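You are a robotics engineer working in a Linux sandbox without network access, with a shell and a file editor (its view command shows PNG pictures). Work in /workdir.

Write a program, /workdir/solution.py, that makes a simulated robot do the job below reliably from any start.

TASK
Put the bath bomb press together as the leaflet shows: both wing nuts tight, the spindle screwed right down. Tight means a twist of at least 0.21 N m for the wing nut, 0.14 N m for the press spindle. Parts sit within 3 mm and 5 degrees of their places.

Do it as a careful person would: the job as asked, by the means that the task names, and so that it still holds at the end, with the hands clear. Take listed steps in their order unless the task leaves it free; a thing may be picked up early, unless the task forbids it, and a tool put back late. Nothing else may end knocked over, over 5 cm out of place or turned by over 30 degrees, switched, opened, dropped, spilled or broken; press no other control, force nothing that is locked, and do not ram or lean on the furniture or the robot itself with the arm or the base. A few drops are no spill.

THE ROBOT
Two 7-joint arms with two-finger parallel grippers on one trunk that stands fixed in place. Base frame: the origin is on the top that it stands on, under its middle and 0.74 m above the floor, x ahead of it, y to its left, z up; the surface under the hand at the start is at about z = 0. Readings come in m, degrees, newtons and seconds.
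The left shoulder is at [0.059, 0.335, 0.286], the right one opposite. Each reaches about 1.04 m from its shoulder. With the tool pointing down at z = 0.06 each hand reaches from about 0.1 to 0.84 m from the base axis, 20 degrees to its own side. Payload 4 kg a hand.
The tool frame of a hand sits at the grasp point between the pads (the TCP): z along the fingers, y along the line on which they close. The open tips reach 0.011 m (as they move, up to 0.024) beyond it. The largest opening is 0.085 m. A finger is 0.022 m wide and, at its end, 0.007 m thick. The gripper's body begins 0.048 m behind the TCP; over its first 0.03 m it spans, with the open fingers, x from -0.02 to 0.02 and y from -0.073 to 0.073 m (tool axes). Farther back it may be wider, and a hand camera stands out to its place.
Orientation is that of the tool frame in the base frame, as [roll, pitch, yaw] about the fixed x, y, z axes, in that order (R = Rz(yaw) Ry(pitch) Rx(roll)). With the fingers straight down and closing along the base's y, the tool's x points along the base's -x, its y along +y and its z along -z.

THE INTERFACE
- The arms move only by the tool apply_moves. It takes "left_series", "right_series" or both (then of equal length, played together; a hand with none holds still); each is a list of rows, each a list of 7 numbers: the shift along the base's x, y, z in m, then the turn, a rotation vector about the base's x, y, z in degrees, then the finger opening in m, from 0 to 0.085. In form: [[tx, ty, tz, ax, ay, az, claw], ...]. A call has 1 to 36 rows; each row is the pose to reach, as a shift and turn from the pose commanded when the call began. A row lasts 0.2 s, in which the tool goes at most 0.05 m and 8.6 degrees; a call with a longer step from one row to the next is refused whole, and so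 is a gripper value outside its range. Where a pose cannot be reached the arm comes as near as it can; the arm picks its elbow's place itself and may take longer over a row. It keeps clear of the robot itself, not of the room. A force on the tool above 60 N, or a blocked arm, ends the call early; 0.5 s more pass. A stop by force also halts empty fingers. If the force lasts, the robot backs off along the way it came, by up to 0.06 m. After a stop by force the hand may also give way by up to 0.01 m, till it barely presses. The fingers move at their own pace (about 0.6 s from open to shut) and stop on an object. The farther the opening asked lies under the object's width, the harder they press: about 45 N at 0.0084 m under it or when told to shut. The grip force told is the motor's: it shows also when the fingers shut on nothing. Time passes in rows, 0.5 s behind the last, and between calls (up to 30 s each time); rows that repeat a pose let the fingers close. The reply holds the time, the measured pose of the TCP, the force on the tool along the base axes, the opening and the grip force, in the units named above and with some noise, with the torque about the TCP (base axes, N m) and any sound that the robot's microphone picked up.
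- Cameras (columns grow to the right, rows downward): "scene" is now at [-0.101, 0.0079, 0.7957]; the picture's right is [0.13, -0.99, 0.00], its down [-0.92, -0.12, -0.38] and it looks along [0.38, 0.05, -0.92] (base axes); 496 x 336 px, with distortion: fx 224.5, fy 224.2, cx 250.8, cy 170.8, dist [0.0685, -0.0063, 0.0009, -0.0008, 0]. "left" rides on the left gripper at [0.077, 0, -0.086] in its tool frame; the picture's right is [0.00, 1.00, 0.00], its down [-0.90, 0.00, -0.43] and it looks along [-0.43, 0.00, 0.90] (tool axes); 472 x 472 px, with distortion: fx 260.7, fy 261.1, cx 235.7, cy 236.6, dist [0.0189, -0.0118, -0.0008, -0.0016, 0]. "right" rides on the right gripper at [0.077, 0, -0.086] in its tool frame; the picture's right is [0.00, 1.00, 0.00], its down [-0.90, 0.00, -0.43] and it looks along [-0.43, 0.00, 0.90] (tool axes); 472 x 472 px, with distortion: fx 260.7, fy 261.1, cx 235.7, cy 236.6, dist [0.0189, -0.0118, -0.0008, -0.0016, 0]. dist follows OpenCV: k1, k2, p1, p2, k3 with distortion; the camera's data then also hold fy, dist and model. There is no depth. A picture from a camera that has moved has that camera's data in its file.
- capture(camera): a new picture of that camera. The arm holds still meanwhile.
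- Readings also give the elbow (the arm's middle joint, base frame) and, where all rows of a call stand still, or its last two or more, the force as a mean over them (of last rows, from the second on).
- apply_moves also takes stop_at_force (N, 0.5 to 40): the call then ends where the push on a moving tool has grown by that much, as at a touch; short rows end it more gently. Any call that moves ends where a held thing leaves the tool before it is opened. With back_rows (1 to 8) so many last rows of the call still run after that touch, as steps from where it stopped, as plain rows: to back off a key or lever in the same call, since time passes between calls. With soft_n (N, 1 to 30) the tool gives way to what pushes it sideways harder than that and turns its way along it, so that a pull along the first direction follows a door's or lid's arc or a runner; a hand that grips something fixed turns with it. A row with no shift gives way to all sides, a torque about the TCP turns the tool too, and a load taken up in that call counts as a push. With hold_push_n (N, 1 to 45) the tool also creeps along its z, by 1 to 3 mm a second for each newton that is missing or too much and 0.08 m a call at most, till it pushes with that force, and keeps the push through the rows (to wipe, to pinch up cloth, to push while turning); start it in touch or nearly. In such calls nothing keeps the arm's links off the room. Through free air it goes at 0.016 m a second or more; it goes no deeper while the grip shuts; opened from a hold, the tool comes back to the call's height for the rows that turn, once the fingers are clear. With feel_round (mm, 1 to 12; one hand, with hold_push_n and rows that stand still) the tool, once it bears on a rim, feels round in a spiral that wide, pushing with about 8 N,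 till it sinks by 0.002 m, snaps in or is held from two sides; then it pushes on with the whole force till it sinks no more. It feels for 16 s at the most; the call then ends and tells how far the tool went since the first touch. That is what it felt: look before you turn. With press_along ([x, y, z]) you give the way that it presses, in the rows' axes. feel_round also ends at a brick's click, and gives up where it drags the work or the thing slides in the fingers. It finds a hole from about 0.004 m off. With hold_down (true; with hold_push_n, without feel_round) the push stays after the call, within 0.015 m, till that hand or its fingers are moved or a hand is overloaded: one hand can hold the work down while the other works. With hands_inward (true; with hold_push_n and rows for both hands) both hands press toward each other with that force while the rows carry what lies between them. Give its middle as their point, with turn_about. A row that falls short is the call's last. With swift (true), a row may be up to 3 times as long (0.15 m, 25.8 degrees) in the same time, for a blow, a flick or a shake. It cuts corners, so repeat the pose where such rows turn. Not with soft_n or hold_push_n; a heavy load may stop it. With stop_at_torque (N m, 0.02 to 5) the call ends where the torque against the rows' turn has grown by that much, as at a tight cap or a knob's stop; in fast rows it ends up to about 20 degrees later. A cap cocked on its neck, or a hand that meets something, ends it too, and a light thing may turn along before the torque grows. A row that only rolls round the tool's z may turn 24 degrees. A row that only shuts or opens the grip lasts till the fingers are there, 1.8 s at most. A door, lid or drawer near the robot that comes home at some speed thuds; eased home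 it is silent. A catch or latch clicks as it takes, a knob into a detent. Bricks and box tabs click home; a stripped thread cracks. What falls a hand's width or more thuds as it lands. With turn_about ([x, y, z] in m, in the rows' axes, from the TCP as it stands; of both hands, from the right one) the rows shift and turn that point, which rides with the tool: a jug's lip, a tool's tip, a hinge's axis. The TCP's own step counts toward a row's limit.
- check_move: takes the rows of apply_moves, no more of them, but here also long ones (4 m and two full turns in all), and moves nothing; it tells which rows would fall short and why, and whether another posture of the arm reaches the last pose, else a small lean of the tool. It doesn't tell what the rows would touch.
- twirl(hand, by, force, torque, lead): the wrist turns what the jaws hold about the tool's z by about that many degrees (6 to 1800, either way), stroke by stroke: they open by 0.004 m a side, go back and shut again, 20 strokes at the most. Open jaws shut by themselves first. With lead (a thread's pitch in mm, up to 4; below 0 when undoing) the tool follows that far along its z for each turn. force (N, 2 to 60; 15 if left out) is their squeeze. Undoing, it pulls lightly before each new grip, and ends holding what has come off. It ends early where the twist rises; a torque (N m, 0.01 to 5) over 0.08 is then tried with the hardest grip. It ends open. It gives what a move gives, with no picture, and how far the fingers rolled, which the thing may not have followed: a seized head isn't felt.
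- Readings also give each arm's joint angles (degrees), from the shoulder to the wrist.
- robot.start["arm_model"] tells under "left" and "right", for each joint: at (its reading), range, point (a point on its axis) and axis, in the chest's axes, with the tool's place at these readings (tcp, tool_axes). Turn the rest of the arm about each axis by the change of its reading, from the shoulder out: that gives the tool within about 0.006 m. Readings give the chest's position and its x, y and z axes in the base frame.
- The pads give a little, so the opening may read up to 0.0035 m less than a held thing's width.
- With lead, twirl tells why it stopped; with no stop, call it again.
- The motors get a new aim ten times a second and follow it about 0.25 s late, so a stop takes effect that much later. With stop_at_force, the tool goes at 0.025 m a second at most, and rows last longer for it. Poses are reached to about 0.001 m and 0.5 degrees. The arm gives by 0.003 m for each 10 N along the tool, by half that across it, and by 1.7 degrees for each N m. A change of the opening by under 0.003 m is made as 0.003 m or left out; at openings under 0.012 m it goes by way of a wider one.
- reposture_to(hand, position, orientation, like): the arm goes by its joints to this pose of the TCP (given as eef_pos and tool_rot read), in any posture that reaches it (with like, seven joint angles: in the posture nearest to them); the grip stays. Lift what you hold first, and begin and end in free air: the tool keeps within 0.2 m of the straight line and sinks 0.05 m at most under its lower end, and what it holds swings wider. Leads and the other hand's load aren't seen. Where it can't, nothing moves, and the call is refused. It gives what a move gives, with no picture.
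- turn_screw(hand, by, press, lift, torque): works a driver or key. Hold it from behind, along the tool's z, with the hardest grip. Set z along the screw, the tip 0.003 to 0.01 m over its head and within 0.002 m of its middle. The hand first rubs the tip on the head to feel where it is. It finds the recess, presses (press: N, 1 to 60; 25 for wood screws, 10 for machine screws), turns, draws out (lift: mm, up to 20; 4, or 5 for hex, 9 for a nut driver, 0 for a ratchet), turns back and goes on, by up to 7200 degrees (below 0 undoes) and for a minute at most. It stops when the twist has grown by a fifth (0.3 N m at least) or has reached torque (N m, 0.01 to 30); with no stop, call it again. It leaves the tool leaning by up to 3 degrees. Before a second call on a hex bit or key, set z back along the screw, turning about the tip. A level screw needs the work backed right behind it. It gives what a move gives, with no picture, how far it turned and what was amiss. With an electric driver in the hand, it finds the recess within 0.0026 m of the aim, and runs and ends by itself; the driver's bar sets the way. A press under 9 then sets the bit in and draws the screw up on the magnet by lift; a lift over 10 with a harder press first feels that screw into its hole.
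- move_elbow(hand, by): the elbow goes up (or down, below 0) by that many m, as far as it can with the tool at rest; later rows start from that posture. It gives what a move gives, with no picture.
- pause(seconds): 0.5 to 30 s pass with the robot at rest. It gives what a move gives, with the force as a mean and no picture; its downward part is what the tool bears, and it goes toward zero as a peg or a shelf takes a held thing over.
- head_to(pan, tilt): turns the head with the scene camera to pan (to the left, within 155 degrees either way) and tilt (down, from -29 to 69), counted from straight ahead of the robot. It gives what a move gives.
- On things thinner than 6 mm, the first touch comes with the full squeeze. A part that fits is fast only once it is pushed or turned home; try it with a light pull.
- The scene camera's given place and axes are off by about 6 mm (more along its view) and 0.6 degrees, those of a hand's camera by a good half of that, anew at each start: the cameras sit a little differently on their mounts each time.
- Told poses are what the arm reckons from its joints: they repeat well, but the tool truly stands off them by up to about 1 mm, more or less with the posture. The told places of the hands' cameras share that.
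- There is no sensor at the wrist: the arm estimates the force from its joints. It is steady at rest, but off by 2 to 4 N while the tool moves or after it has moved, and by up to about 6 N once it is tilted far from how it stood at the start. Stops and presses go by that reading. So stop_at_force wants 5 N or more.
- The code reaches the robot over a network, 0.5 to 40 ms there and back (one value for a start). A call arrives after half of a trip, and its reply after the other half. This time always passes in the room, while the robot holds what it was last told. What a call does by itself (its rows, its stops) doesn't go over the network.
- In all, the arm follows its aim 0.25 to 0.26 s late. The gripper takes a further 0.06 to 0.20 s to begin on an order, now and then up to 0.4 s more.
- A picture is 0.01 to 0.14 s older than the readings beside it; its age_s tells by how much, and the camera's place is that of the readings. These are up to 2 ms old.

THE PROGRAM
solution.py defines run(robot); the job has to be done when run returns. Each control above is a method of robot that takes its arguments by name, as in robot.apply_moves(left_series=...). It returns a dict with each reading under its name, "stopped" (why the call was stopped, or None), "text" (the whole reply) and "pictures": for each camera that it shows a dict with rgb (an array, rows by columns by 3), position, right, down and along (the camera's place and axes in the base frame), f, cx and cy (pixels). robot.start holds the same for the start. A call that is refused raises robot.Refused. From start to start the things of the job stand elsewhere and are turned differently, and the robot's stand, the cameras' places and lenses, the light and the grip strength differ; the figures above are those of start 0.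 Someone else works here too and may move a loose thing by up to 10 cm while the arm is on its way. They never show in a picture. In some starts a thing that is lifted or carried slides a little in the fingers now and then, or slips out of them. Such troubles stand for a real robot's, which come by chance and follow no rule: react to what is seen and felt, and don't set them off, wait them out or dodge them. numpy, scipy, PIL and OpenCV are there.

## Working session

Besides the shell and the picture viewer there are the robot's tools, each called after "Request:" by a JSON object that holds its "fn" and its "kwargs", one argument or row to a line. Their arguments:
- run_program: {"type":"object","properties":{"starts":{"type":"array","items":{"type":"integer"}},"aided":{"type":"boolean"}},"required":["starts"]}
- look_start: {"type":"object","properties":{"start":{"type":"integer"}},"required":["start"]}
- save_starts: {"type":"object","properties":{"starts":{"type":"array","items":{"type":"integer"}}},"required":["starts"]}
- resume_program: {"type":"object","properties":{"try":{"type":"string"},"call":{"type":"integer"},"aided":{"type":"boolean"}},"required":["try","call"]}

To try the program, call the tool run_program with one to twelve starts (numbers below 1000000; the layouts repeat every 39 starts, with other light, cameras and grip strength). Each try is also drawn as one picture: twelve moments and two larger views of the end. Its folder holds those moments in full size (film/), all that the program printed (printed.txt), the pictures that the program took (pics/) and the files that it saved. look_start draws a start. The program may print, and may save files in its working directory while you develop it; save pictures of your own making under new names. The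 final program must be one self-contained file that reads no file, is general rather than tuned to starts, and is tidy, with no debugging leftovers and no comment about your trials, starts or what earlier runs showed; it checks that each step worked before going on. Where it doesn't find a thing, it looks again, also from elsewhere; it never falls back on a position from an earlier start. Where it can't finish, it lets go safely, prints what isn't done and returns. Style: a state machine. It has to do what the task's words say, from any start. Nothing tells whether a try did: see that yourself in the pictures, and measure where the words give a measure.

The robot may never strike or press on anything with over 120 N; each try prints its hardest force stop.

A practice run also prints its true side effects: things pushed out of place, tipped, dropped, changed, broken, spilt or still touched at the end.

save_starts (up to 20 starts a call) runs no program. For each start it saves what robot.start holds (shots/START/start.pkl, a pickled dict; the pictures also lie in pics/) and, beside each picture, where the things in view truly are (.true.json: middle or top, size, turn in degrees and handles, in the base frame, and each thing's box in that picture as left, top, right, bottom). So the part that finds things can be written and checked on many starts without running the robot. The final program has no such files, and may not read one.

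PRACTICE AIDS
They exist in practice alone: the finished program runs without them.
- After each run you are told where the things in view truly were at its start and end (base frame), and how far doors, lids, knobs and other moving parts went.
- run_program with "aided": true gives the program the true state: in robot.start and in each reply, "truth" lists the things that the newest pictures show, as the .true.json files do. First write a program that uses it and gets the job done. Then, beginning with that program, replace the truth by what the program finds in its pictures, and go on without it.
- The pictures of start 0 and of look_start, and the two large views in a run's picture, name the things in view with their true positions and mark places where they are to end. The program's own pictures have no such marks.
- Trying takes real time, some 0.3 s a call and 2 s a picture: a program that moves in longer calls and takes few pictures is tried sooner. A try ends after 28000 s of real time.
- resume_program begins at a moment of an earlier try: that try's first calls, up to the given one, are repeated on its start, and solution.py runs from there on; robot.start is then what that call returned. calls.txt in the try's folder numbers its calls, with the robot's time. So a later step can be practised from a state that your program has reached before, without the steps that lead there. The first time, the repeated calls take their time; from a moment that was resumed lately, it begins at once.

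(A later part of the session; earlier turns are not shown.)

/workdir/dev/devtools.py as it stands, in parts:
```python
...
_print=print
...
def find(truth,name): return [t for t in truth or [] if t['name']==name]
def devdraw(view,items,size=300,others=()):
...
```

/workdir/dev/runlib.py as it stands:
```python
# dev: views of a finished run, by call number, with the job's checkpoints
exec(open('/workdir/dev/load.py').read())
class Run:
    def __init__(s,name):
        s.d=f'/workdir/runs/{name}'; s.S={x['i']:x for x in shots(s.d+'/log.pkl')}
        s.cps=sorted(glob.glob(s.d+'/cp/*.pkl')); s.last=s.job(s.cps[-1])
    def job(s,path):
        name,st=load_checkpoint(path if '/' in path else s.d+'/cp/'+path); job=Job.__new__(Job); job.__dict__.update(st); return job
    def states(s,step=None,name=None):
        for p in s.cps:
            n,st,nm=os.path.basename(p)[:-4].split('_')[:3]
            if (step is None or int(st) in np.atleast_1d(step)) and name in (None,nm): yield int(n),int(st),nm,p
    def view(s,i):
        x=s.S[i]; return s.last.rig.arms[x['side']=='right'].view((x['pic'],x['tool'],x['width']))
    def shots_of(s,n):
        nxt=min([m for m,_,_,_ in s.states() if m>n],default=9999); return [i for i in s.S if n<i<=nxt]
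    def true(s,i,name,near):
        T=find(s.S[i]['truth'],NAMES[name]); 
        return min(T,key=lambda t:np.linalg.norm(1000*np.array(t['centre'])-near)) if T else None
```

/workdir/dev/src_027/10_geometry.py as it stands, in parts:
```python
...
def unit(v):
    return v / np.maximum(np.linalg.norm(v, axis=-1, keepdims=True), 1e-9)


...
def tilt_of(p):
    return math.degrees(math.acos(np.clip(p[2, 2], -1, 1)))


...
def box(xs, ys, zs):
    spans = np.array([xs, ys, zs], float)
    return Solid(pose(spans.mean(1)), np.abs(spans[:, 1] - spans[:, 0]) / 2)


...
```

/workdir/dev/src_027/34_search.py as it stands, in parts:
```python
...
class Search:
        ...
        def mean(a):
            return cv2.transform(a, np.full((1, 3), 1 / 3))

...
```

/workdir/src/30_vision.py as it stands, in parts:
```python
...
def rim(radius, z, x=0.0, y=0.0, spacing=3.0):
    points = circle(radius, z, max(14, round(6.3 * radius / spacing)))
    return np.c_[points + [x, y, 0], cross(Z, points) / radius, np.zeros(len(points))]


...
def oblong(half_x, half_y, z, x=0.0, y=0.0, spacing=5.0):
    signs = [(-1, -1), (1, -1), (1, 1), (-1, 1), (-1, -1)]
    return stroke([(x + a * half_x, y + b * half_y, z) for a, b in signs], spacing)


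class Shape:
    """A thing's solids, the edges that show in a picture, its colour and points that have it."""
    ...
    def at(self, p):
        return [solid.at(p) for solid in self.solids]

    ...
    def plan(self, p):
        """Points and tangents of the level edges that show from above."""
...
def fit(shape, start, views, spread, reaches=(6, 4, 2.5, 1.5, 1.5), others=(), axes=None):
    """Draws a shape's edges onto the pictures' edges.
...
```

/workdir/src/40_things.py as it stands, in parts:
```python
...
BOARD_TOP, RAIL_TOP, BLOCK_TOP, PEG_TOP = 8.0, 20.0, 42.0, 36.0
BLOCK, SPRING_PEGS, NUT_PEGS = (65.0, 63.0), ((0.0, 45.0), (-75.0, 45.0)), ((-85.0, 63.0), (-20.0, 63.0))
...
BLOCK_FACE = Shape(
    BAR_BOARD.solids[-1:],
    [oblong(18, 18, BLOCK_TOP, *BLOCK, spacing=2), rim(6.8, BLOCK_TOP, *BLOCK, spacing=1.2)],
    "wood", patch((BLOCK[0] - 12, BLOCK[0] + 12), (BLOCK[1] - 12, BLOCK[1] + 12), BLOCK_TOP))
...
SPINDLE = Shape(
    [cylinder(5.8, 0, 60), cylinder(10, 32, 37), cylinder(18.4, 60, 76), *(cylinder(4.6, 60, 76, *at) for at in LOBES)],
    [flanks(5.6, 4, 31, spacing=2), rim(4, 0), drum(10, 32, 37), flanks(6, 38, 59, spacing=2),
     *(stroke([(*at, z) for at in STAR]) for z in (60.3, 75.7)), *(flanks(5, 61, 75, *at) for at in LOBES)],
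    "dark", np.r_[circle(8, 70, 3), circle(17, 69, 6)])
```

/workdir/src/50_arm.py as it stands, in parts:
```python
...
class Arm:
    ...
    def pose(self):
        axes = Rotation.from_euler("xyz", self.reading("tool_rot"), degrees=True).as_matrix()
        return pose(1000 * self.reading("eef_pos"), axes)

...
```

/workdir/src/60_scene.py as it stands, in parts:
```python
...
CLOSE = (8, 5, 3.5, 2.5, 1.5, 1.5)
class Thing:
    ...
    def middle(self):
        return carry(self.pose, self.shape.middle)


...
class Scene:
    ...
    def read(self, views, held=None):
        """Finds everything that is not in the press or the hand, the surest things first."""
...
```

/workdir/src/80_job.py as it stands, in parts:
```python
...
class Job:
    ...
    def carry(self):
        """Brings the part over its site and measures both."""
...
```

View /tmp/m.jpg

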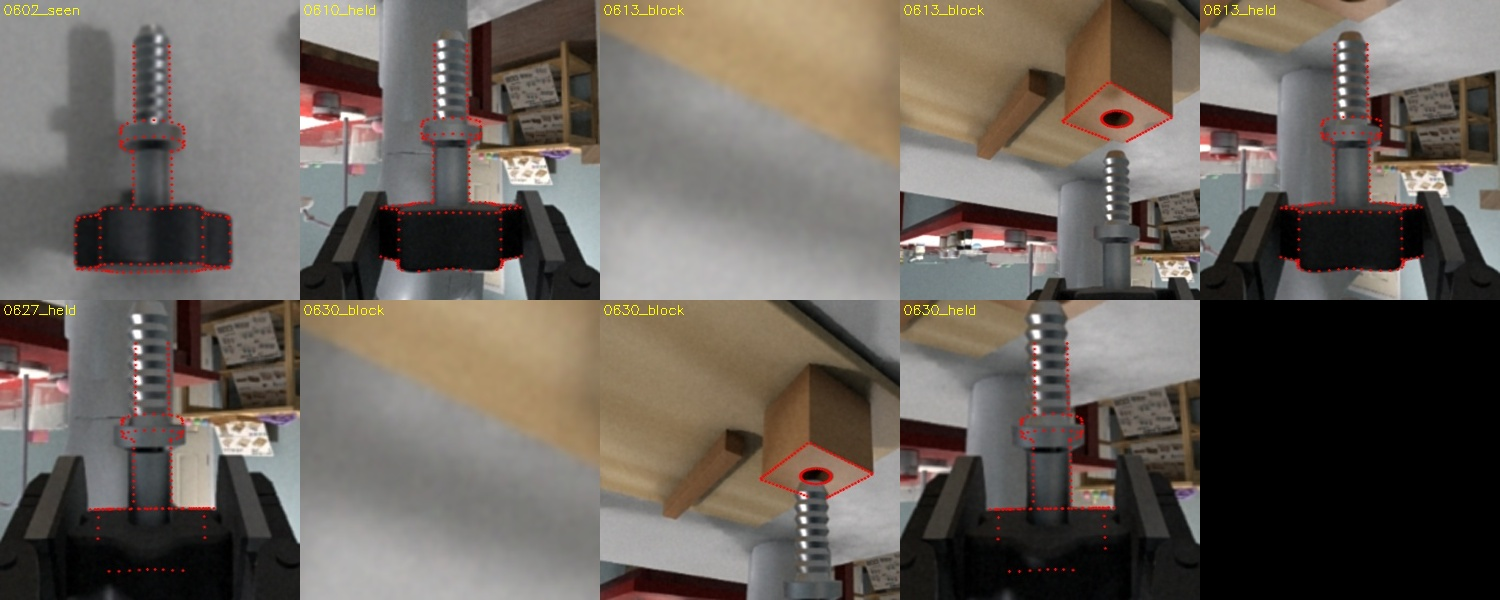

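```bash
cd /workdir; cat > /tmp/t2.py <<'E'
exec(open('/workdir/dev/runlib.py').read())
out=[]; ims=[]
for d in sorted(glob.glob('runs/02[78]_*')+glob.glob('runs/030_*')):
    R=Run(d.split('/')[-1])
    ins=[(n,p) for n,st,nm,p in R.states(10,'insert') if (lambda j:j.plan.site.anchor is j.scene.bar_board)(R.job(p))]
    if not ins: continue
    n0,p0=ins[0]; car=[p for n,_,_,p in R.states(10,'carry') if n<n0][-1]; before=R.job(car).scene.bar_board.pose; after=R.job(p0).scene.bar_board.pose
    T=[1000*np.array(t['centre']) for i in R.S if i>ins[-1][0] for t in find(R.S[i]['truth'],'press spindle') if abs(t['centre'][2]-.048)<.003 and t['tilt']<3]
    if not T: continue
    T=T[-1][:2]; top=carry(before,(*BLOCK,BLOCK_TOP)); c=[]
    lo=min(n for n,_,_,_ in R.states(8))
    for n,st,nm,p in R.states([8,9,10],'locate'):
        if n>=n0: continue
        for i in R.shots_of(n):
            x=R.S[i]; cam=x['tool']@R.last.rig.arms[x['side']=='right'].mount; v=top-cam[:3,3]
            c.append((np.linalg.norm(v)/100+3*(1-unit(v)@cam[:3,2])*5,i))
    ids=[i for s,i in sorted(c)[:2] if s<4.5]
    if len(ids)<2: continue
    V=[R.view(i) for i in ids]
    f=fit(BLOCK_FACE,before,V,(3,3,.3,.05,.05,1),CLOSE); g=fit(BLOCK_FACE,before,V,(3,3,3,.05,.05,1),CLOSE)
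    e=[carry(q,(*BLOCK,BLOCK_TOP))[:2]-T for q in (before,after,f.pose,g.pose)]
    out.append([np.linalg.norm(x) for x in e]+[f.support,g.support,g.pose[2,3]])
    if len(ims)<5: ims.append(devdraw(V[0],[(BLOCK_FACE,f.pose)]))
out=np.array(out); _print(len(out),'rms survey/carry/top/top-freez',np.sqrt((out[:,:4]**2).mean(0)).round(2),out[:,:4].max(0).round(1),'support',out[:,4:6].mean(0),out[:,4:6].min(0),'z',out[:,6].mean(),out[:,6].std())
cv2.imwrite('/tmp/m.jpg',np.hstack(ims))
E
python3 /tmp/t2.py
```

```text
28 rms survey/carry/top/top-freez [1.99 1.35 2.09 2.12] [3.2 2.7 4.7 4.5] support [0.41 0.45] [0.26 0.28] z -1.5686926363537683 1.5212460658022533
```

View /tmp/m.jpg

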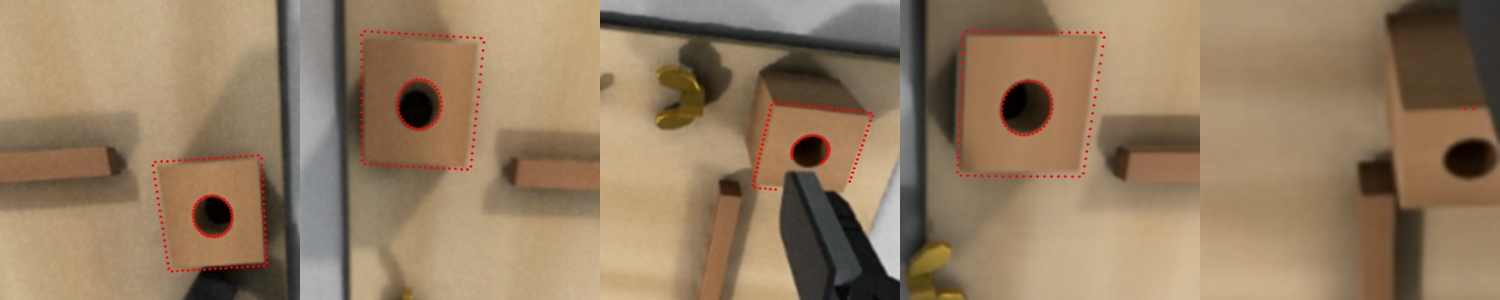

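```bash
cd /workdir; cat > /tmp/t3.py <<'E'
exec(open('/workdir/dev/runlib.py').read())
D=[]
for d in sorted(glob.glob('runs/02[78]_*')+glob.glob('runs/030_*')):
    R=Run(d.split('/')[-1])
    ins=[(n,p) for n,st,nm,p in R.states(10,'insert') if (lambda j:j.plan.site.anchor is j.scene.bar_board)(R.job(p))]
    if not ins: continue
    n0,p0=ins[0]; nc,car=[(n,p) for n,_,_,p in R.states(10,'carry') if n<n0][-1]; before=R.job(car).scene.bar_board.pose
    T=[1000*np.array(t['centre']) for i in R.S if i>ins[-1][0] for t in find(R.S[i]['truth'],'press spindle') if abs(t['centre'][2]-.048)<.003 and t['tilt']<3]
    if not T: continue
    T=T[-1][:2]; top=carry(before,(*BLOCK,BLOCK_TOP)); c=[]
    for n,st,nm,p in R.states([8,9,10],'locate'):
        if n>=n0: continue
        for i in R.shots_of(n):
            x=R.S[i]; cam=x['tool']@R.last.rig.arms[x['side']=='right'].mount; v=top-cam[:3,3]
            c.append((np.linalg.norm(v)/100+3*(1-unit(v)@cam[:3,2])*5,i))
    ids=[i for s,i in sorted(c)[:4] if s<4.5]
    if len(ids)<2: continue
    j=R.job(p0); CV=[R.view(i) for i in R.shots_of(nc)]
    for v,i in zip(CV,R.shots_of(nc)): v.blinds+=SPINDLE.at(R.S[i]['tool']@j.held)
    D.append((before,T,[R.view(i) for i in ids],CV))
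def face(h,r): return Shape([box((BLOCK[0]-h,BLOCK[0]+h),(BLOCK[1]-h,BLOCK[1]+h),(8,42))],[oblong(h,h,BLOCK_TOP,*BLOCK,spacing=2),rim(r,BLOCK_TOP,*BLOCK,spacing=1.2)],'wood',BLOCK_FACE.marks)
for h,r in ((18,6.8),(17.5,6.8),(17,6.8),(16.5,6.8),(17,6.5),(17,7),(17,6.2)):
    sh=face(h,r); o=[]
    for b,T,V,CV in D:
        f=fit(sh,b,V,(3,3,3,.05,.05,1),CLOSE); g=fit(sh,b,CV,(3,3,1.5,.3,.3,1),CLOSE); k=fit(sh,b,CV,(3,3,.4,.1,.1,1),CLOSE)
        P=[carry(q,(*BLOCK,BLOCK_TOP)) for q in (f.pose,g.pose,k.pose,b)]
        o.append([f.support,P[0][2],P[1][2],*[np.linalg.norm(p[:2]-T) for p in P],*[np.linalg.norm(p[:2]-P[0][:2]) for p in P[1:]]])
    o=np.array(o); _print(h,r,'sup %.2f z %.1f±%.1f zc %.1f'%(o[:,0].mean(),o[:,1].mean(),o[:,1].std(),o[:,2].mean()),'vs spindle top/carry/carryz/survey',np.sqrt((o[:,3:7]**2).mean(0)).round(2),'vs top',np.sqrt((o[:,7:]**2).mean(0)).round(2))
E
python3 /tmp/t3.py
```

```text
18 6.8 sup 0.43 z 41.0±1.6 zc 41.0 vs spindle top/carry/carryz/survey [1.96 1.35 1.92 1.99] vs top [1.77 1.57 1.34]
17.5 6.8 sup 0.56 z 41.1±1.1 zc 41.2 vs spindle top/carry/carryz/survey [1.86 1.51 1.82 1.99] vs top [1.23 1.12 0.9 ]
17 6.8 sup 0.67 z 41.4±0.6 zc 41.4 vs spindle top/carry/carryz/survey [1.95 1.75 1.9  1.99] vs top [0.99 1.   0.75]
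16.5 6.8 sup 0.59 z 41.8±0.5 zc 41.5 vs spindle top/carry/carryz/survey [2.14 2.22 2.29 1.99] vs top [1.26 1.27 0.88]
17 6.5 sup 0.64 z 41.5±0.5 zc 41.4 vs spindle top/carry/carryz/survey [1.99 1.86 1.98 1.99] vs top [1.   1.03 0.74]
17 7 sup 0.63 z 41.4±0.7 zc 41.3 vs spindle top/carry/carryz/survey [1.92 1.69 1.9  1.99] vs top [1.   1.02 0.75]
17 6.2 sup 0.56 z 41.6±0.5 zc 41.5 vs spindle top/carry/carryz/survey [2.02 1.97 2.08 1.99] vs top [1.04 1.07 0.72]
```

```bash
cd /workdir; python3 dev/show.py 030_start42 4 5 | cut -c1-420; python3 - <<'E'
exec(open('/workdir/dev/runlib.py').read())
R=Run('030_start42')
for i in (212,260,275,300,315,350,420,465,520):
    ids=[k for k in R.S if i<=k<i+25]; T={tuple(t['centre'])+(t['tilt'],t['yaw']) for k in ids for t in find(R.S[k]['truth'],'return spring')}; _print(i,T)
for n,st,nm,p in R.states([4,5],'choose'):
    _print(n,[None if t.pose is None else (*t.middle.round().astype(int).tolist(),round(tilt_of(t.pose))) for t in R.job(p).scene.parts[4:6]],end='; ')
E
```

```text
== 030_start42

4 LOC spring [196 t313] seen 0.69 e[0.1 -0.2 -0.] t0.0/0 plan left cost 7.1 w 20 lean 0 yaw -91 to base True |appr202 seen 0.49 e[0.0 0.1 0.0] t0.0/0 |gras205 gripped 19.2 30.0 |carr210 stop 212 row 15: the held thing left the tool SETBACK the left arm did not arrive |reco212
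4 SUR spring [214 t334]
4 LOC spring [254 t374] seen 0.72 e[-0.3 -0.4 0.0] t0.0/0 plan left cost 6.6 w 20 lean 0 yaw 133 to base True |appr260 seen 0.71 e[0.2 -0.8 0.0] t0.0/0 |gras264 gripped 19.6 29.7 |carr269 stop 271 row 24: the held thing left the tool SETBACK the left arm did not arrive |reco271
4 SUR spring [273 t424]
4 LOC spring [313 t463] seen 0.03 e[170.9 -45.0 64.4] t0.0/90 seen 0.05 e[185.0 -17.4 41.7] t14.3/90
4 LOC spring [327 t512] seen 0.05 e[158.0 107.1 6.6] t82.5/90 seen 0.02 e[202.6 -45.4 12.5] t90.0/90 SETBACK the spring is not in sight |reco344
4 SUR spring [345 t556] SETBACK the spring is not in sight |reco379
4 SUR spring [380 t614] SETBACK the spring is not in sight |reco420
4 SUR spring [421 t674]
4 LOC spring [461 t711] seen 0.04 e[178.6 -25.2 41.8] t12.5/90 seen 0.03 e[180.2 -26.2 41.] t0.0/90
4 LOC spring [477 t771] seen 0.46 e[0.3 -0.5 -0.3] t90.0/90 plan right cost 29.1 w 20 lean 45 yaw 128 to base True |appr485 seen 0.61 e[-0.0 -0.1 -0.4] t90.0/90 |gras491 gripped 18.8 30.4 |carr496 held 0.59 e[-0.2 3.3 -6.5] t9.8/4 held 0.57 e[-2.5 0.6 -7.6] t0.3/6 base 0.62 |inse502 inserted 131.2 [-0.1 0.1] [-1.7 -0.8 2.2] stop 505 row 2: it sank and bears again, or is held from two sides felt [-2.8 -3.3 103.2] inse
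5 SUR spring [517 t853]
5 LOC spring [551 t891] seen 0.67 e[-3.0 -0.0 -0.6] t90.0/90 plan right cost 31.8 w 20 lean 30 yaw 148 to base True |appr557 seen 0.32 e[-4.5 -0.4 -0.6] t90.0/90 |gras562 gripped 19.2 31.5 |carr567 held 0.43 e[-3.9 1.8 -2.0] t9.9/176 held 0.42 e[-0.9 3.0 -1.0] t0.4/175 base 0.66 |inse573 inserted 136.2 [0.0 -0.6] [-2. -1.2 1.8] stop 578 row 2: it sank and bears again, or is held from two sides felt [-1.1 -2.0 108.3] 
212 {(0.165, 0.179, 0.021, 103, 74.0), (0.379, 0.478, 0.059, 0, -103.0)}
260 {(0.165, 0.179, 0.021, 103, 74.0), (0.381, 0.181, 0.01, 90, 37.0), (0.379, 0.478, 0.059, 0, -103.0)}
275 {(0.165, 0.179, 0.021, 103, 74.0), (0.381, 0.181, 0.01, 90, 37.0)}
300 {(0.165, 0.179, 0.021, 103, 74.0), (0.381, 0.181, 0.01, 90, 37.0)}
315 {(0.165, 0.179, 0.021, 103, 74.0), (0.381, 0.181, 0.01, 90, 37.0)}
350 {(0.165, 0.179, 0.021, 103, 74.0), (0.381, 0.181, 0.01, 90, 37.0)}
420 {(0.165, 0.179, 0.021, 103, 74.0), (0.381, 0.181, 0.01, 90, 37.0)}
465 {(0.165, 0.179, 0.021, 103, 74.0), (0.381, 0.181, 0.01, 90, 37.0)}
520 {(0.193, 0.112, 0.067, 0, -100.0), (0.236, 0.281, 0.01, 90, 60.0)}
196 [(363, 406, 61, 1), (381, 480, 57, 3)]; 254 [(380, 479, 57, 1), None]; 313 [(559, 153, 57, 3), (559, 165, 50, 1)]; 327 [(559, 153, 57, 3), None]; 344 [None, None]; 379 [None, None]; 420 [None, None]; 461 [(558, 154, 59, 2), (380, 180, 8, 88)]; 477 [None, (380, 180, 8, 88)]; 516 [None, (194, 111, 66, 1)]; 551 [(236, 281, 4, 90), (194, 111, 67, 0)]; 
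```

```bash
cd /workdir && ls && wc -l src/* && cat src/80_job*
```

```text
dev
pics
runs
shots
solution.py
src
start0
    13 src/00_head.py
   206 src/10_geometry.py
    97 src/20_hand.py
   303 src/30_vision.py
    47 src/32_mount.py
    90 src/34_search.py
    90 src/40_things.py
    82 src/45_parts.py
   285 src/50_arm.py
   246 src/60_scene.py
   396 src/70_plans.py
   555 src/80_job.py
  2410 total
# ---------------------------------------------------------------- the job, as a state machine

# How far a fit may stray: a part in the hand, one in the press.
STEADY = (1.0, 0.3, 1.5, 0.4, 1.0, 0.4)
IN_PRESS = (1.5, 1.5, 1.5, 1.0, 1.0, 3.0)

# Where a hand looks down from, for the left side: x, y and yaw. Each new survey takes the next round.
ROUNDS = (((330, 410, 50), (360, 250, 0), (330, 90, -50), (300, 50, -140)),
          ((380, 470, 110), (390, 300, 60), (370, 140, 100), (340, -20, 20), (280, 120, -90)),
          ((330, 520, -20), (350, 340, -70), (380, 190, -120), (260, 60, -170), (250, -60, -60)))

SURE_SEAT = 0.26  # the merit with which a part counts as seen in the press
MOST_STATES = 120  # for one step of the leaflet
SURE_TWIST = 0.25  # N m by which the last strokes' twists, summed, must exceed the least; the arm judges them roughly
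GIVE = 0.12  # mm by which the hand stands off a thread's axis for each N of side force


class Job:
    """Each state is a method that returns the next state."""

    def __init__(self, robot):
        self.rig, self.scene = Rig(robot), Scene()
        self.step = self.states = self.surveys = 0
        self.fumbles = self.misses = 0  # failed tries to take the part, and to set it down
        self.arm = self.part = self.plan = self.place = self.drag = None
        self.drawn = set()  # what has been drawn away from the robot; once is all that the job allows
        self.gripped = self.held = None  # the part's pose in the hand, at first and now
        self.base_lost = self.tightened = False
        self.merit, self.trouble = 0.0, "it took too many tries"

    def run(self):
        state = self.survey
        while state:
            self.states += 1
            if self.states > MOST_STATES and self.held is None:
                state = self.finish
            try:
                state = self.enter(state)
            except (Setback, ValueError) as setback:  # a fit or plan that breaks down is a setback too
                self.note("SETBACK", setback)
                self.trouble = str(setback)
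                state = self.recover if state != self.finish else None

    def enter(self, state):
        return state()

    def note(self, *words):
        pass

    # -- moving and looking

    def obstacles(self, arm, without=None):
        return self.scene.solids(without) + self.rig.other(arm).solids

    def use(self, arm):
        """Makes an arm the working one and takes the other out of its way."""
        other = self.rig.other(arm)
        if apart(other.pose, other.home)[0] > 20:
            other.travel(other.home, self.obstacles(other))
        self.arm = arm

    def go(self, goal, then=()):
        load = None if self.held is None else carry(self.held, self.part.shape.skin)
        self.arm.travel(goal, self.obstacles(self.arm), then, load)

    def look(self, poses):
        views = []
        for p in poses:
            self.go(p)
            views.append(self.view())
        return views

    def inspect(self):
        """Two close views of the part."""
        return self.look(itertools.islice(lookouts(self.arm, self.part, self.obstacles(self.arm, self.part)), 2))

    def view(self):
        """A view from the working hand; what it holds is measured anew in it."""
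        view = self.arm.view()
        if self.held is not None:
            self.check_grip()
            self.measure_held(view)
            view.blinds += self.part.shape.at(self.arm.pose @ self.held)
        return view

    @property
    def holding(self):
        return self.held is not None and self.arm.width > self.arm.opening + min(2.5, self.plan.grasps.width / 3)

    def check_grip(self):
        if not self.holding:
            raise Setback(f"the {self.part.name} is not in the fingers")

    def likeliest(self, starts, views):
        """The best fit of the held part from starts that each come with a doubt."""
        fits = [(doubt, fit(self.part.shape, start, views, STEADY, (3, 2, 1.5, 1.5))) for doubt, start in starts]
        return max(fits, key=lambda pair: pair[1].support * math.sqrt(pair[1].count) / (1 + pair[0]))[1]

    def measure_held(self, view):
        """Finds the held part in the hand, also where it has slid or swung since it was gripped."""
        views = [view.moved(inverse(self.arm.pose))]
        down, pads = -self.arm.pose[2, :3] * [1, 0, 1], Z * (tip_reach(self.arm.width) - 8)
        starts = [(0.0, self.held)]
        for slide, swing in itertools.product((0, 3, 6, 9, 12, -3), (0, 3, -3, 6, -6, 10, -10, 15, -15, 21, -21)):
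            doubt = 0.07 + 0.1 * (slide < 0) + 0.15 * (swing != 0) + abs(swing) / 100
            starts.append((doubt / (1 + self.misses), shifted(about(pads, Y * swing) @ self.gripped, down * slide)))
        found = self.likeliest(starts, views)
        if found.support < 0.42:
            slid = [(0.25, shifted(found.pose, X * aside)) for aside in range(-32, 33, 4)]
            found = self.likeliest([(0.0, found.pose), *slid], views)
        self.note("held", found.support, self.held, found.pose, views)
        if found.support > 0.3 * (1 - (self.states / MOST_STATES) ** 2):
            self.held = found.pose
        elif self.plan.site.anchor is not self.scene.table:
            raise Setback(f"the {self.part.name} does not lie in the fingers as it should")

    def measure_base(self, views):
        scene = self.scene
        found = fit(BASE, scene.base.pose, views, (3, 3, 1.5, 0.15, 0.15, 1.5), (6, 4, 2.5, 1.5, 1.5),
                    scene.screens(scene.base))
        self.note("base", found.support, scene.base.pose, found.pose, views)
        if found.support < 0.3:
            self.base_lost = True
            raise Setback("the base is not where it was")
        scene.put_base(found.pose)

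    def measure_site(self, views, place):
        """Where the views put a place of the site, lined up with what guides the part there."""
        scene, site = self.scene, self.plan.site
        if site.anchor is scene.bar_board:
            found = fit(BLOCK_FACE, site.anchor.pose, views, (3, 3, 1.5, 0.3, 0.3, 1), CLOSE)
            self.note("block", found.support, site.anchor.pose, found.pose, views)
            site.anchor.pose = found.pose
        elif site.anchor is scene.base:
            self.measure_base(views)
        place = site.anchor.pose @ place
        if site.in_press and self.part.kind.guide:
            guide = scene.part(self.part.kind.guide)
            found = fit(guide.shape, guide.pose, views, (1, 1, 0.5, 0.3, 0.3, 0.3), (2.5, 1.5, 1.5),
                        scene.screens(guide))
            self.note("guide", found.support, guide.pose, found.pose, views)
            guide.pose = found.pose
            top = carry(guide.pose, Z * guide.shape.skin[:, 2].max())
            place[:2, 3] += (top - carry(place, Z * site.depth))[:2]
        return place

    # -- planning

    @property
    def seat(self):
        """Where the part of this step belongs."""
        name, x = STEPS[self.step]
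        return self.scene.base.pose @ pose((x, 0, KINDS[name].seat))

    def on_thread(self, part):
        x, y, z = (inverse(self.seat) @ part.pose)[:3, 3]
        kind, in_line = part.kind, math.hypot(x, y) < 3 and tilt_of(part.pose) < 8
        return bool(kind.thread) and in_line and -5 < z < kind.thread.start - kind.seat + 1

    def seated(self, part):
        x, y, z = part.middle - carry(self.seat, part.shape.middle)
        return math.hypot(x, y) < 4 and abs(z) < (12 if part.kind.drop else 3) and tilt_of(part.pose) < 4

    def at_seat(self, p, reach=15.0):
        """Whether a pose lies over or under the place of this step's part."""
        return np.linalg.norm((p - self.seat)[:2, 3]) < reach

    def spots(self, near, arms):
        return [spot for arm in arms for spot in free_spots(self.scene, self.part, near, arm)]

    def berth(self, without=None):
        """The best place of the planned site for the part as it lies in the hand."""
        site = self.plan.site
        for _, index in berths(self.arm, self.held, self.plan.grasps.width, site, self.obstacles(self.arm, without)):
            return site.places[index]
        raise Setback(f"there is no way to set the {self.part.name} down")

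    def plan_onward(self, part):
        """Plans to take a part to the press or, failing that, to right it if it lies; or None."""
        if is_lying_nut(part.name, part.pose):
            return None
        arms, scene, solids, grasps = self.rig.arms, self.scene, self.scene.solids(self.part), list(true_grasps(part))
        if self.on_thread(part):
            return plan_grasp(arms, part, grasps, thread_site(part), solids)
        plan = plan_grasp(arms, part, grasps, press_site(scene, part.kind, STEPS[self.step][1]), solids)
        if plan or tilt_of(part.pose) < 20:
            return plan
        if part.name == "spindle" and tilt_of(part.pose) < 120 and scene.bar_board.pose is not None:
            return plan_grasp(arms, part, grasps, block_site(scene), solids)
        site = table_site(scene, part, part.pose, self.spots(part.middle, arms), righting=True)
        return site and plan_grasp(arms, part, grasps, site, solids)

    def plan_aside(self):
        """Plans to lay the part on the bare table; or None."""
        part = self.part
        site = table_site(self.scene, part, part.pose, self.spots(part.middle, self.rig.arms))
        if is_lying_nut(part.name, part.pose):
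            grasps = hub_grasps(part)
        else:
            grasps = [*true_grasps(part), *(wing_grasps if part.name == "wing nut" else rough_grasps)(part)]
        return site and plan_grasp(self.rig.arms, part, grasps, site, self.scene.solids(part))

    def with_way_onward(self, plan):
        """The plan, with a stop on the way put where the part can go onward from."""
        site, laid = plan.site, copy.copy(self.part)
        places = berths(plan.arm, plan.held, plan.grasps.width, site, self.scene.solids(self.part), 2.0)
        for _, index in itertools.islice(places, 0 if site.in_press else 60):
            laid.pose = laid.come_to_rest(site.anchor.pose @ site.places[index])
            if self.plan_onward(laid):
                return plan._replace(site=site._replace(costs=site.costs - 30 * (np.arange(len(site.places)) == index)))
        return plan

    # -- states

    def survey(self):
        """Looks over the table from above with both hands."""
        rig, views = self.rig, []
        skyline = [box((-1000, 2000), (-1500, 1500), (-100, 285)), *TRUNK]
        for arm in sorted(rig.arms, key=lambda arm: -arm.outward * arm.pose[1, 3]):
            arm.rise(330)
            if arm is not self.arm or self.held is None:
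                arm.opening = FULL_OPENING
            arm.travel(arm.home, skyline + rig.other(arm).solids)
        stations = ROUNDS[self.surveys % len(ROUNDS)]
        self.surveys += 1
        for arm in rig.arms:
            if arm.opening == FULL_OPENING:
                snaps = []
                for x, y, yaw in stations:
                    arm.travel(pose((x, 20 + arm.outward * y, 330), pointing_down(arm.outward * yaw)),
                               skyline + rig.other(arm).solids)
                    snaps.append(arm.snap())
                arm.travel(arm.home, skyline + rig.other(arm).solids)
                if arm.mount is None:
                    arm.calibrate(snaps)
                views += map(arm.view, snaps)
        self.scene.read(views, self.part if self.held is not None else None)
        self.base_lost = False
        return self.choose if self.held is None else self.carry

    def choose(self):
        """Picks the part for the leaflet's next step."""
        if self.step == len(STEPS):
            return self.finish
        name = STEPS[self.step][0]
        loose = [part for part in self.scene.parts if part.name == name and not part.in_press and part.pose is not None]
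        if not loose or self.scene.base.pose is None:
            raise Setback(f"the {'base' if loose else name} is not in sight")
        self.part = min(loose, key=lambda part: (not self.at_seat(part.pose), tilt_of(part.pose)))
        drag = self.step == 0 and "base" not in self.drawn and plan_base_drag(self.rig.arms, self.scene)
        self.drag = self.scene.base, drag
        return self.make_room if drag else self.locate

    def make_room(self):
        """Draws the base or a board a few cm away from the robot."""
        thing, (arm, start, end) = self.drag
        self.use(arm)
        arm.opening = DRAG_OPENING
        self.go(backed(start, 60), [start, end])
        if arm.feel(start, 5, 8) > 3:
            raise Setback(f"the hand met something on its way to the {thing.name}")
        self.drawn.add(thing.name)
        arm.set_opening(0)
        arm.feel(end, 4, 25)
        self.note("drew", (arm.pose - start)[:3, 3], arm.width, arm.reading("force"))
        arm.set_opening(DRAG_OPENING)
        arm.move(backed(arm.pose, 60), 10)
        return self.survey

    def locate(self):
        """Looks at the part closely from several sides and plans how to take it."""
        part, before, views, found = self.part, self.part.middle, [], None
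        plan = self.plan_onward(part)
        arms = sorted(self.rig.arms, key=lambda arm: (plan and arm is not plan.arm, abs(arm.home[1, 3] - before[1])))
        self.merit = 0.0
        for arm in arms * 2:
            if self.merit > 0.33 or len(views) > 3:
                break
            self.use(arm)
            arm.opening = max(arm.opening, 60)
            views += self.inspect()
            if len(views) > 1:
                if self.at_seat(part.pose):
                    self.measure_base(views)
                self.merit, found = self.scene.find_near(part, views)
                self.note("seen", self.merit, part.pose, found, views)
        if self.merit < 0.2 or (self.merit < SURE_SEAT and self.at_seat(found)):
            part.pose = None
            return self.choose
        part.pose = found
        if np.linalg.norm(part.middle - before) > 25:
            return self.locate
        if self.seated(part) and (self.tightened or not part.kind.thread):
            return self.advance
        plan = self.plan_onward(part)
        if plan is None and self.on_thread(part):
            raise Setback(f"there is no way to turn the {part.name}")
        drag = not plan and "bar board" not in self.drawn and plan_board_drag(self.rig.arms, self.scene, part)
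        if drag:
            self.drag = self.scene.bar_board, drag
            return self.make_room
        plan = plan or (self.fumbles < 2 and self.plan_aside())
        if not plan:
            return self.nudge
        self.plan = plan if is_lying_nut(part.name, part.pose) else self.with_way_onward(plan)
        return self.approach

    def nudge(self):
        """Shoves a part away from what keeps the fingers from it."""
        part, self.fumbles = self.part, 0
        push = plan_push(self.rig.arms, part, self.scene.solids(part))
        if push is None:
            raise Setback(f"there is no way to take the {part.name}")
        arm, start, end = push
        self.use(arm)
        arm.opening = 0.0
        self.go(shifted(start, 45 * Z), [start, end])
        arm.set_opening(0)
        if arm.feel(start, 5, 7) > 3:
            raise Setback(f"the hand met something beside the {part.name}")
        arm.feel(end, 3, 10)
        part.pose = shifted(part.pose, (arm.pose - start)[:3, 3] * [0.85, 0.85, 0])
        arm.move(shifted(arm.pose, unit((start - end)[:3, 3]) * 3), 3)
        arm.move(shifted(arm.pose, 45 * Z), 10)
        return self.locate

    def approach(self):
        """Stands off the part with open fingers and takes a last look at it."""
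        part, plan = self.part, self.plan
        self.use(plan.arm)
        plan.arm.opening = plan.opening
        self.go(backed(plan.tool, STANDOFF), [plan.tool])
        views, screens = [self.view()], self.scene.screens(part)
        found = fit(part.shape, plan.grasps.pose, views, (2, 2, 0.2, 0.1, 0.1, 0.3), (3, 2, 1.5), screens)
        self.note("seen", found.support, plan.grasps.pose, found.pose, views)
        merit = found.support * part.shape.colour_match(found.pose, views, screens)
        if found.support < 0.45 and merit < 0.35 * self.merit:
            return self.locate
        shift = (found.pose - plan.grasps.pose)[:3, 3] * [1, 1, 0]
        part.pose = shifted(plan.grasps.pose, shift)
        self.plan = plan._replace(tool=shifted(plan.tool, shift), grasps=plan.grasps._replace(pose=part.pose))
        return self.grasp

    def grasp(self):
        part, plan, arm = self.part, self.plan, self.arm
        width = plan.grasps.width
        self.fumbles += 1
        arm.move(backed(plan.tool, 40), 12)
        if arm.feel(backed(plan.tool, 3), 5, 8) > 3:
            raise Setback(f"the hand met something on its way to the {part.name}")
        arm.feel(plan.tool, 3, 8)
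        held = shifted(plan.held, ((inverse(arm.pose) @ part.pose) - plan.held)[:3, 3] * [1, 0, 1])
        self.note("at", (arm.pose - plan.tool)[:3, 3])
        arm.set_opening(width - 10)
        self.note("gripped", arm.width, arm.reading("grasp_force"), arm.reading("force"))
        if not max(width - 6, width / 3) < arm.width < width + 3:
            self.trouble = f"the fingers did not get hold of the {part.name}"
            arm.set_opening(plan.opening)
            arm.move(backed(arm.pose, 30), 8)
            return self.locate
        self.gripped, self.held, self.misses = held, held, 0
        if plan.site.anchor is part:
            self.place = part.pose @ self.berth(part)
            return self.screw
        lift = 38 if part.name in ("spring", "spindle") else 18
        if self.at_seat(part.pose):
            lift = max(lift, part.kind.entry + 10 - part.pose[2, 3])
        part.pose = None
        arm.move(shifted(arm.pose, Z * lift), 6)
        self.check_grip()
        self.fumbles = 0
        return self.hand_over if is_lying_nut(part.name, plan.grasps.pose) else self.carry

    def hand_over(self):
        """Passes a nut that lay on its side to the other hand, which can stand it up."""
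        giver, taker, part = self.arm, self.rig.other(self.arm), self.part
        self.view()
        hold = wing_hold(giver, self.held)
        site = table_site(self.scene, part, pose(MEETING), self.spots(np.array(MEETING), [taker]))
        if hold is None or site is None:
            return self.carry
        self.look([meeting(giver) @ inverse(self.held @ hold)])
        nut = giver.pose @ self.held
        taker.opening = WING_OPENING
        taker.travel(backed(nut @ hold, 50), self.obstacles(taker), [nut @ hold])
        if taker.feel(nut @ hold, 4, 8) < 3:
            taker.set_opening(0)
        self.note("taken", taker.width, (taker.pose - nut @ hold)[:3, 3], taker.reading("force"))
        if not 1 < taker.width < WING_THICKNESS + 2:
            taker.set_opening(WING_OPENING)
            taker.move(backed(taker.pose, 50), 8)
            raise Setback(f"the other hand did not get hold of the {part.name}")
        self.arm = taker
        self.gripped = self.held = inverse(taker.pose) @ nut
        grasps = Grasps(0, WING_THICKNESS, 0, pose(), [hold])
        self.plan = self.with_way_onward(Plan(0, taker, grasps, hold, WING_OPENING, site))
        giver.set_opening(HUB + 10)
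        giver.move(backed(giver.pose, 50), 8)
        return self.carry

    def carry(self):
        """Brings the part over its site and measures both."""
        arm, site, views = self.arm, self.plan.site, []
        self.use(arm)
        solids = self.obstacles(arm)
        place = self.berth()
        above = shifted(site.anchor.pose @ place, Z * (site.depth + 14))
        if site.anchor is not self.scene.table:
            views += self.look([vantage(arm, shifted(above @ inverse(self.held), 20 * Z), above[:3, 3] - 14 * Z,
                                        arm.width, solids, carry(self.held, self.part.shape.skin))])
        self.go(above @ inverse(self.held), [shifted(above @ inverse(self.held), -Z * (site.depth + 14))])
        self.place = self.measure_site([*views, self.view()], place)
        return self.insert

    def insert(self):
        """Lowers the part into its place, feeling round for the way in where it sticks."""
        arm, site, up = self.arm, self.plan.site, self.plan.site.anchor.pose[:3, 2]
        seat = self.place @ inverse(self.held)
        hover = shifted(seat, up * (site.depth + 3))
        arm.move(hover, 8)
        if site.depth:
            arm.settle(hover)
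        beyond = (0 if self.part.kind.drop else 2.5) if site.depth else 5
        rows = line(arm.pose, shifted(seat, up * max(site.depth - 6, 0)), 1.5)
        for attempt in range(3):
            self.check_grip()
            arm.play(rows + line(rows[-1], shifted(seat, -up * beyond), 4.0), stop_at_force=11 if site.depth else 6)
            short = (arm.pose - seat)[2, 3]
            self.note("inserted", short, (arm.pose - seat)[:2, 3], arm.reading("force"))
            self.check_grip()
            if short < (8 if site.anchor is self.scene.table else max(3.2, site.screwed * attempt * site.depth / 5)):
                return self.screw if site.screwed else self.release
            if site.depth and attempt < 2:
                arm.play([arm.pose] * 2, hold_push_n=9, feel_round=3, press_along=(-up).tolist())
                self.note("felt", (arm.pose - seat)[:3, 3])
                if np.linalg.norm((arm.pose - seat)[:2, 3]) > 6:
                    break
            rows = [arm.pose]
        arm.move(shifted(arm.pose, up * (site.depth + 14 - (arm.pose - seat)[2, 3])), 6)
        raise Setback(f"the {self.part.name} did not go home")

    def screw(self):
        """Turns the part down its thread, stroke by stroke, until the twist says that it is tight."""
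        arm, part, thread = self.arm, self.part, self.part.kind.thread
        axis, lead, width = self.seat[:3, 2], thread.pitch / 360, self.plan.grasps.width
        place, part.pose, self.held = self.place, self.place, None
        depth, turned, proof, narrowest = (place - self.seat)[2, 3], 0.0, 0.0, arm.width

        def moved(angle, sunk):
            return pose(-axis * min(sunk, depth + 0.5)) @ about(place[:3, 3], -axis * angle)

        def phase():
            return wrap(lean_and_yaw(place @ inverse(self.gripped))[1] - lean_and_yaw(arm.pose)[1] - 90) + 90

        for _ in range(round(depth / lead / STROKE) + 16):
            begun = phase()
            pace = 8.0 if depth - lead * (turned + STROKE) > 1 else 0.5 + thread.heave * 0.75
            angles = np.linspace(0, STROKE - begun, 2 + int((STROKE - begun) / pace))[1:]
            stopped = arm.play([moved(angle, lead * angle) @ arm.pose for angle in angles], stop_at_torque=0.3)
            if stopped:
                arm.play([arm.pose @ spun(Z * thread.heave * share) for share in (0.5, 1, 1, 1)])
            elif phase() < STROKE - 15:
                break
            turned, pried, narrowest = turned + phase() - begun, arm.width - narrowest, min(narrowest, arm.width)
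            part.pose = moved(phase(), lead * turned) @ place
            self.note("stroke", phase() - begun, depth - lead * turned, arm.width, arm.reading("force"))
            force, twist = arm.let_go(thread.opening)
            self.note("twist", twist)
            proof = max(0.0, proof + twist - thread.tight)
            if stopped and (proof > SURE_TWIST or (pried > 1.5 and twist > thread.tight / 2)):
                part.pose, self.tightened = shifted(part.pose, Z * (self.seat - part.pose)[2, 3]), True
                arm.move(backed(arm.pose, 35), 8)
                return self.verify
            if phase() > STROKE - 15:
                place = shifted(place, GIVE * force * [1, 1, 0])
                back = [arm.pose @ spun(-Z * angle) for angle in np.linspace(0, STROKE, 10)[1:]]
                regrip = moved(phase() - STROKE, lead * turned) @ place @ inverse(self.gripped)
                arm.play(back + line(back[-1], regrip, 5))
            arm.set_opening(width - 10)
            if abs(arm.width - width) > 8:
                break
        self.trouble = f"the {part.name} does not get tight"
        arm.set_opening(thread.opening)
        arm.move(backed(arm.pose, 35), 8)
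        return self.locate

    def release(self):
        arm, part, site = self.arm, self.part, self.plan.site
        part.pose = part.come_to_rest(self.place @ pose(-Z * part.kind.drop * site.in_press))
        arm.set_opening(self.plan.grasps.width + 10)
        self.held = None
        arm.move(backed(arm.pose, 35), 8)
        return self.verify if site.in_press else self.locate

    def verify(self):
        """Sees that the part sits in its place."""
        part, scene, views = self.part, self.scene, self.inspect()
        on_base = inverse(scene.base.pose) @ part.pose
        self.measure_base(views)
        part.pose, part.in_press = scene.base.pose @ on_base, True
        guesses = [part.pose]
        if part.kind.thread:
            guesses += [part.pose @ spun(Z * slip) for slip in range(15, part.kind.period, 15)]
        elif part.kind.drop:
            guesses += [shifted(part.pose, beside) for beside in circle(17, 0, 12)]
        merit, part.pose = scene.best(part, guesses, views, IN_PRESS, CLOSE[1:])
        self.note("seen", merit, self.seat, part.pose, views)
        if merit > SURE_SEAT and self.seated(part):
            return self.advance
        part.in_press, self.trouble = False, f"the {part.name} does not sit in its place"
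        return self.locate

    def advance(self):
        self.part.in_press, self.tightened = True, False
        self.step, self.states, self.fumbles = self.step + 1, 0, 0
        return self.choose

    def recover(self):
        """Gets clear after a setback: has another go with what is in the hand, or looks over the table again."""
        arm, part = self.arm, self.part
        if self.holding:
            self.misses += 1
            site = table_site(self.scene, part, self.plan.grasps.pose, self.spots(arm.pose[:3, 3], [arm]))
            if self.misses > 5 or (self.misses > 2 and site is None):
                return self.lower
            if self.misses > 2:
                self.plan = self.plan._replace(site=site)
            return self.survey if self.base_lost else self.carry
        if self.held is not None:
            lost, self.held = arm.pose @ self.held, None
            arm.set_opening(self.plan.grasps.width + 10)
            if self.plan.site.in_press and not part.kind.thread and self.at_seat(lost, 4):
                part.pose = shifted(lost, (self.seat - lost)[:3, 3])
                return self.verify
        if arm is not None:
            arm.move(backed(arm.pose, 30), 8)
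        return self.survey

    def lower(self):
        """As a last resort, sets the part down on whatever is under it."""
        arm, self.held = self.arm, None
        arm.feel(shifted(arm.pose, -Z * arm.pose[2, 3]), 5, 7)
        arm.set_opening(self.plan.grasps.width + 10)
        return self.recover

    def finish(self):
        if self.step < len(STEPS):
            print(f"Not done ({self.trouble}):", ", ".join(name for name, _ in STEPS[self.step:]))
        for arm in self.rig.arms:
            if apart(arm.pose, arm.home)[0] > 20:
                arm.travel(arm.home, self.obstacles(arm))


def run(robot):
    Job(robot).run()
```

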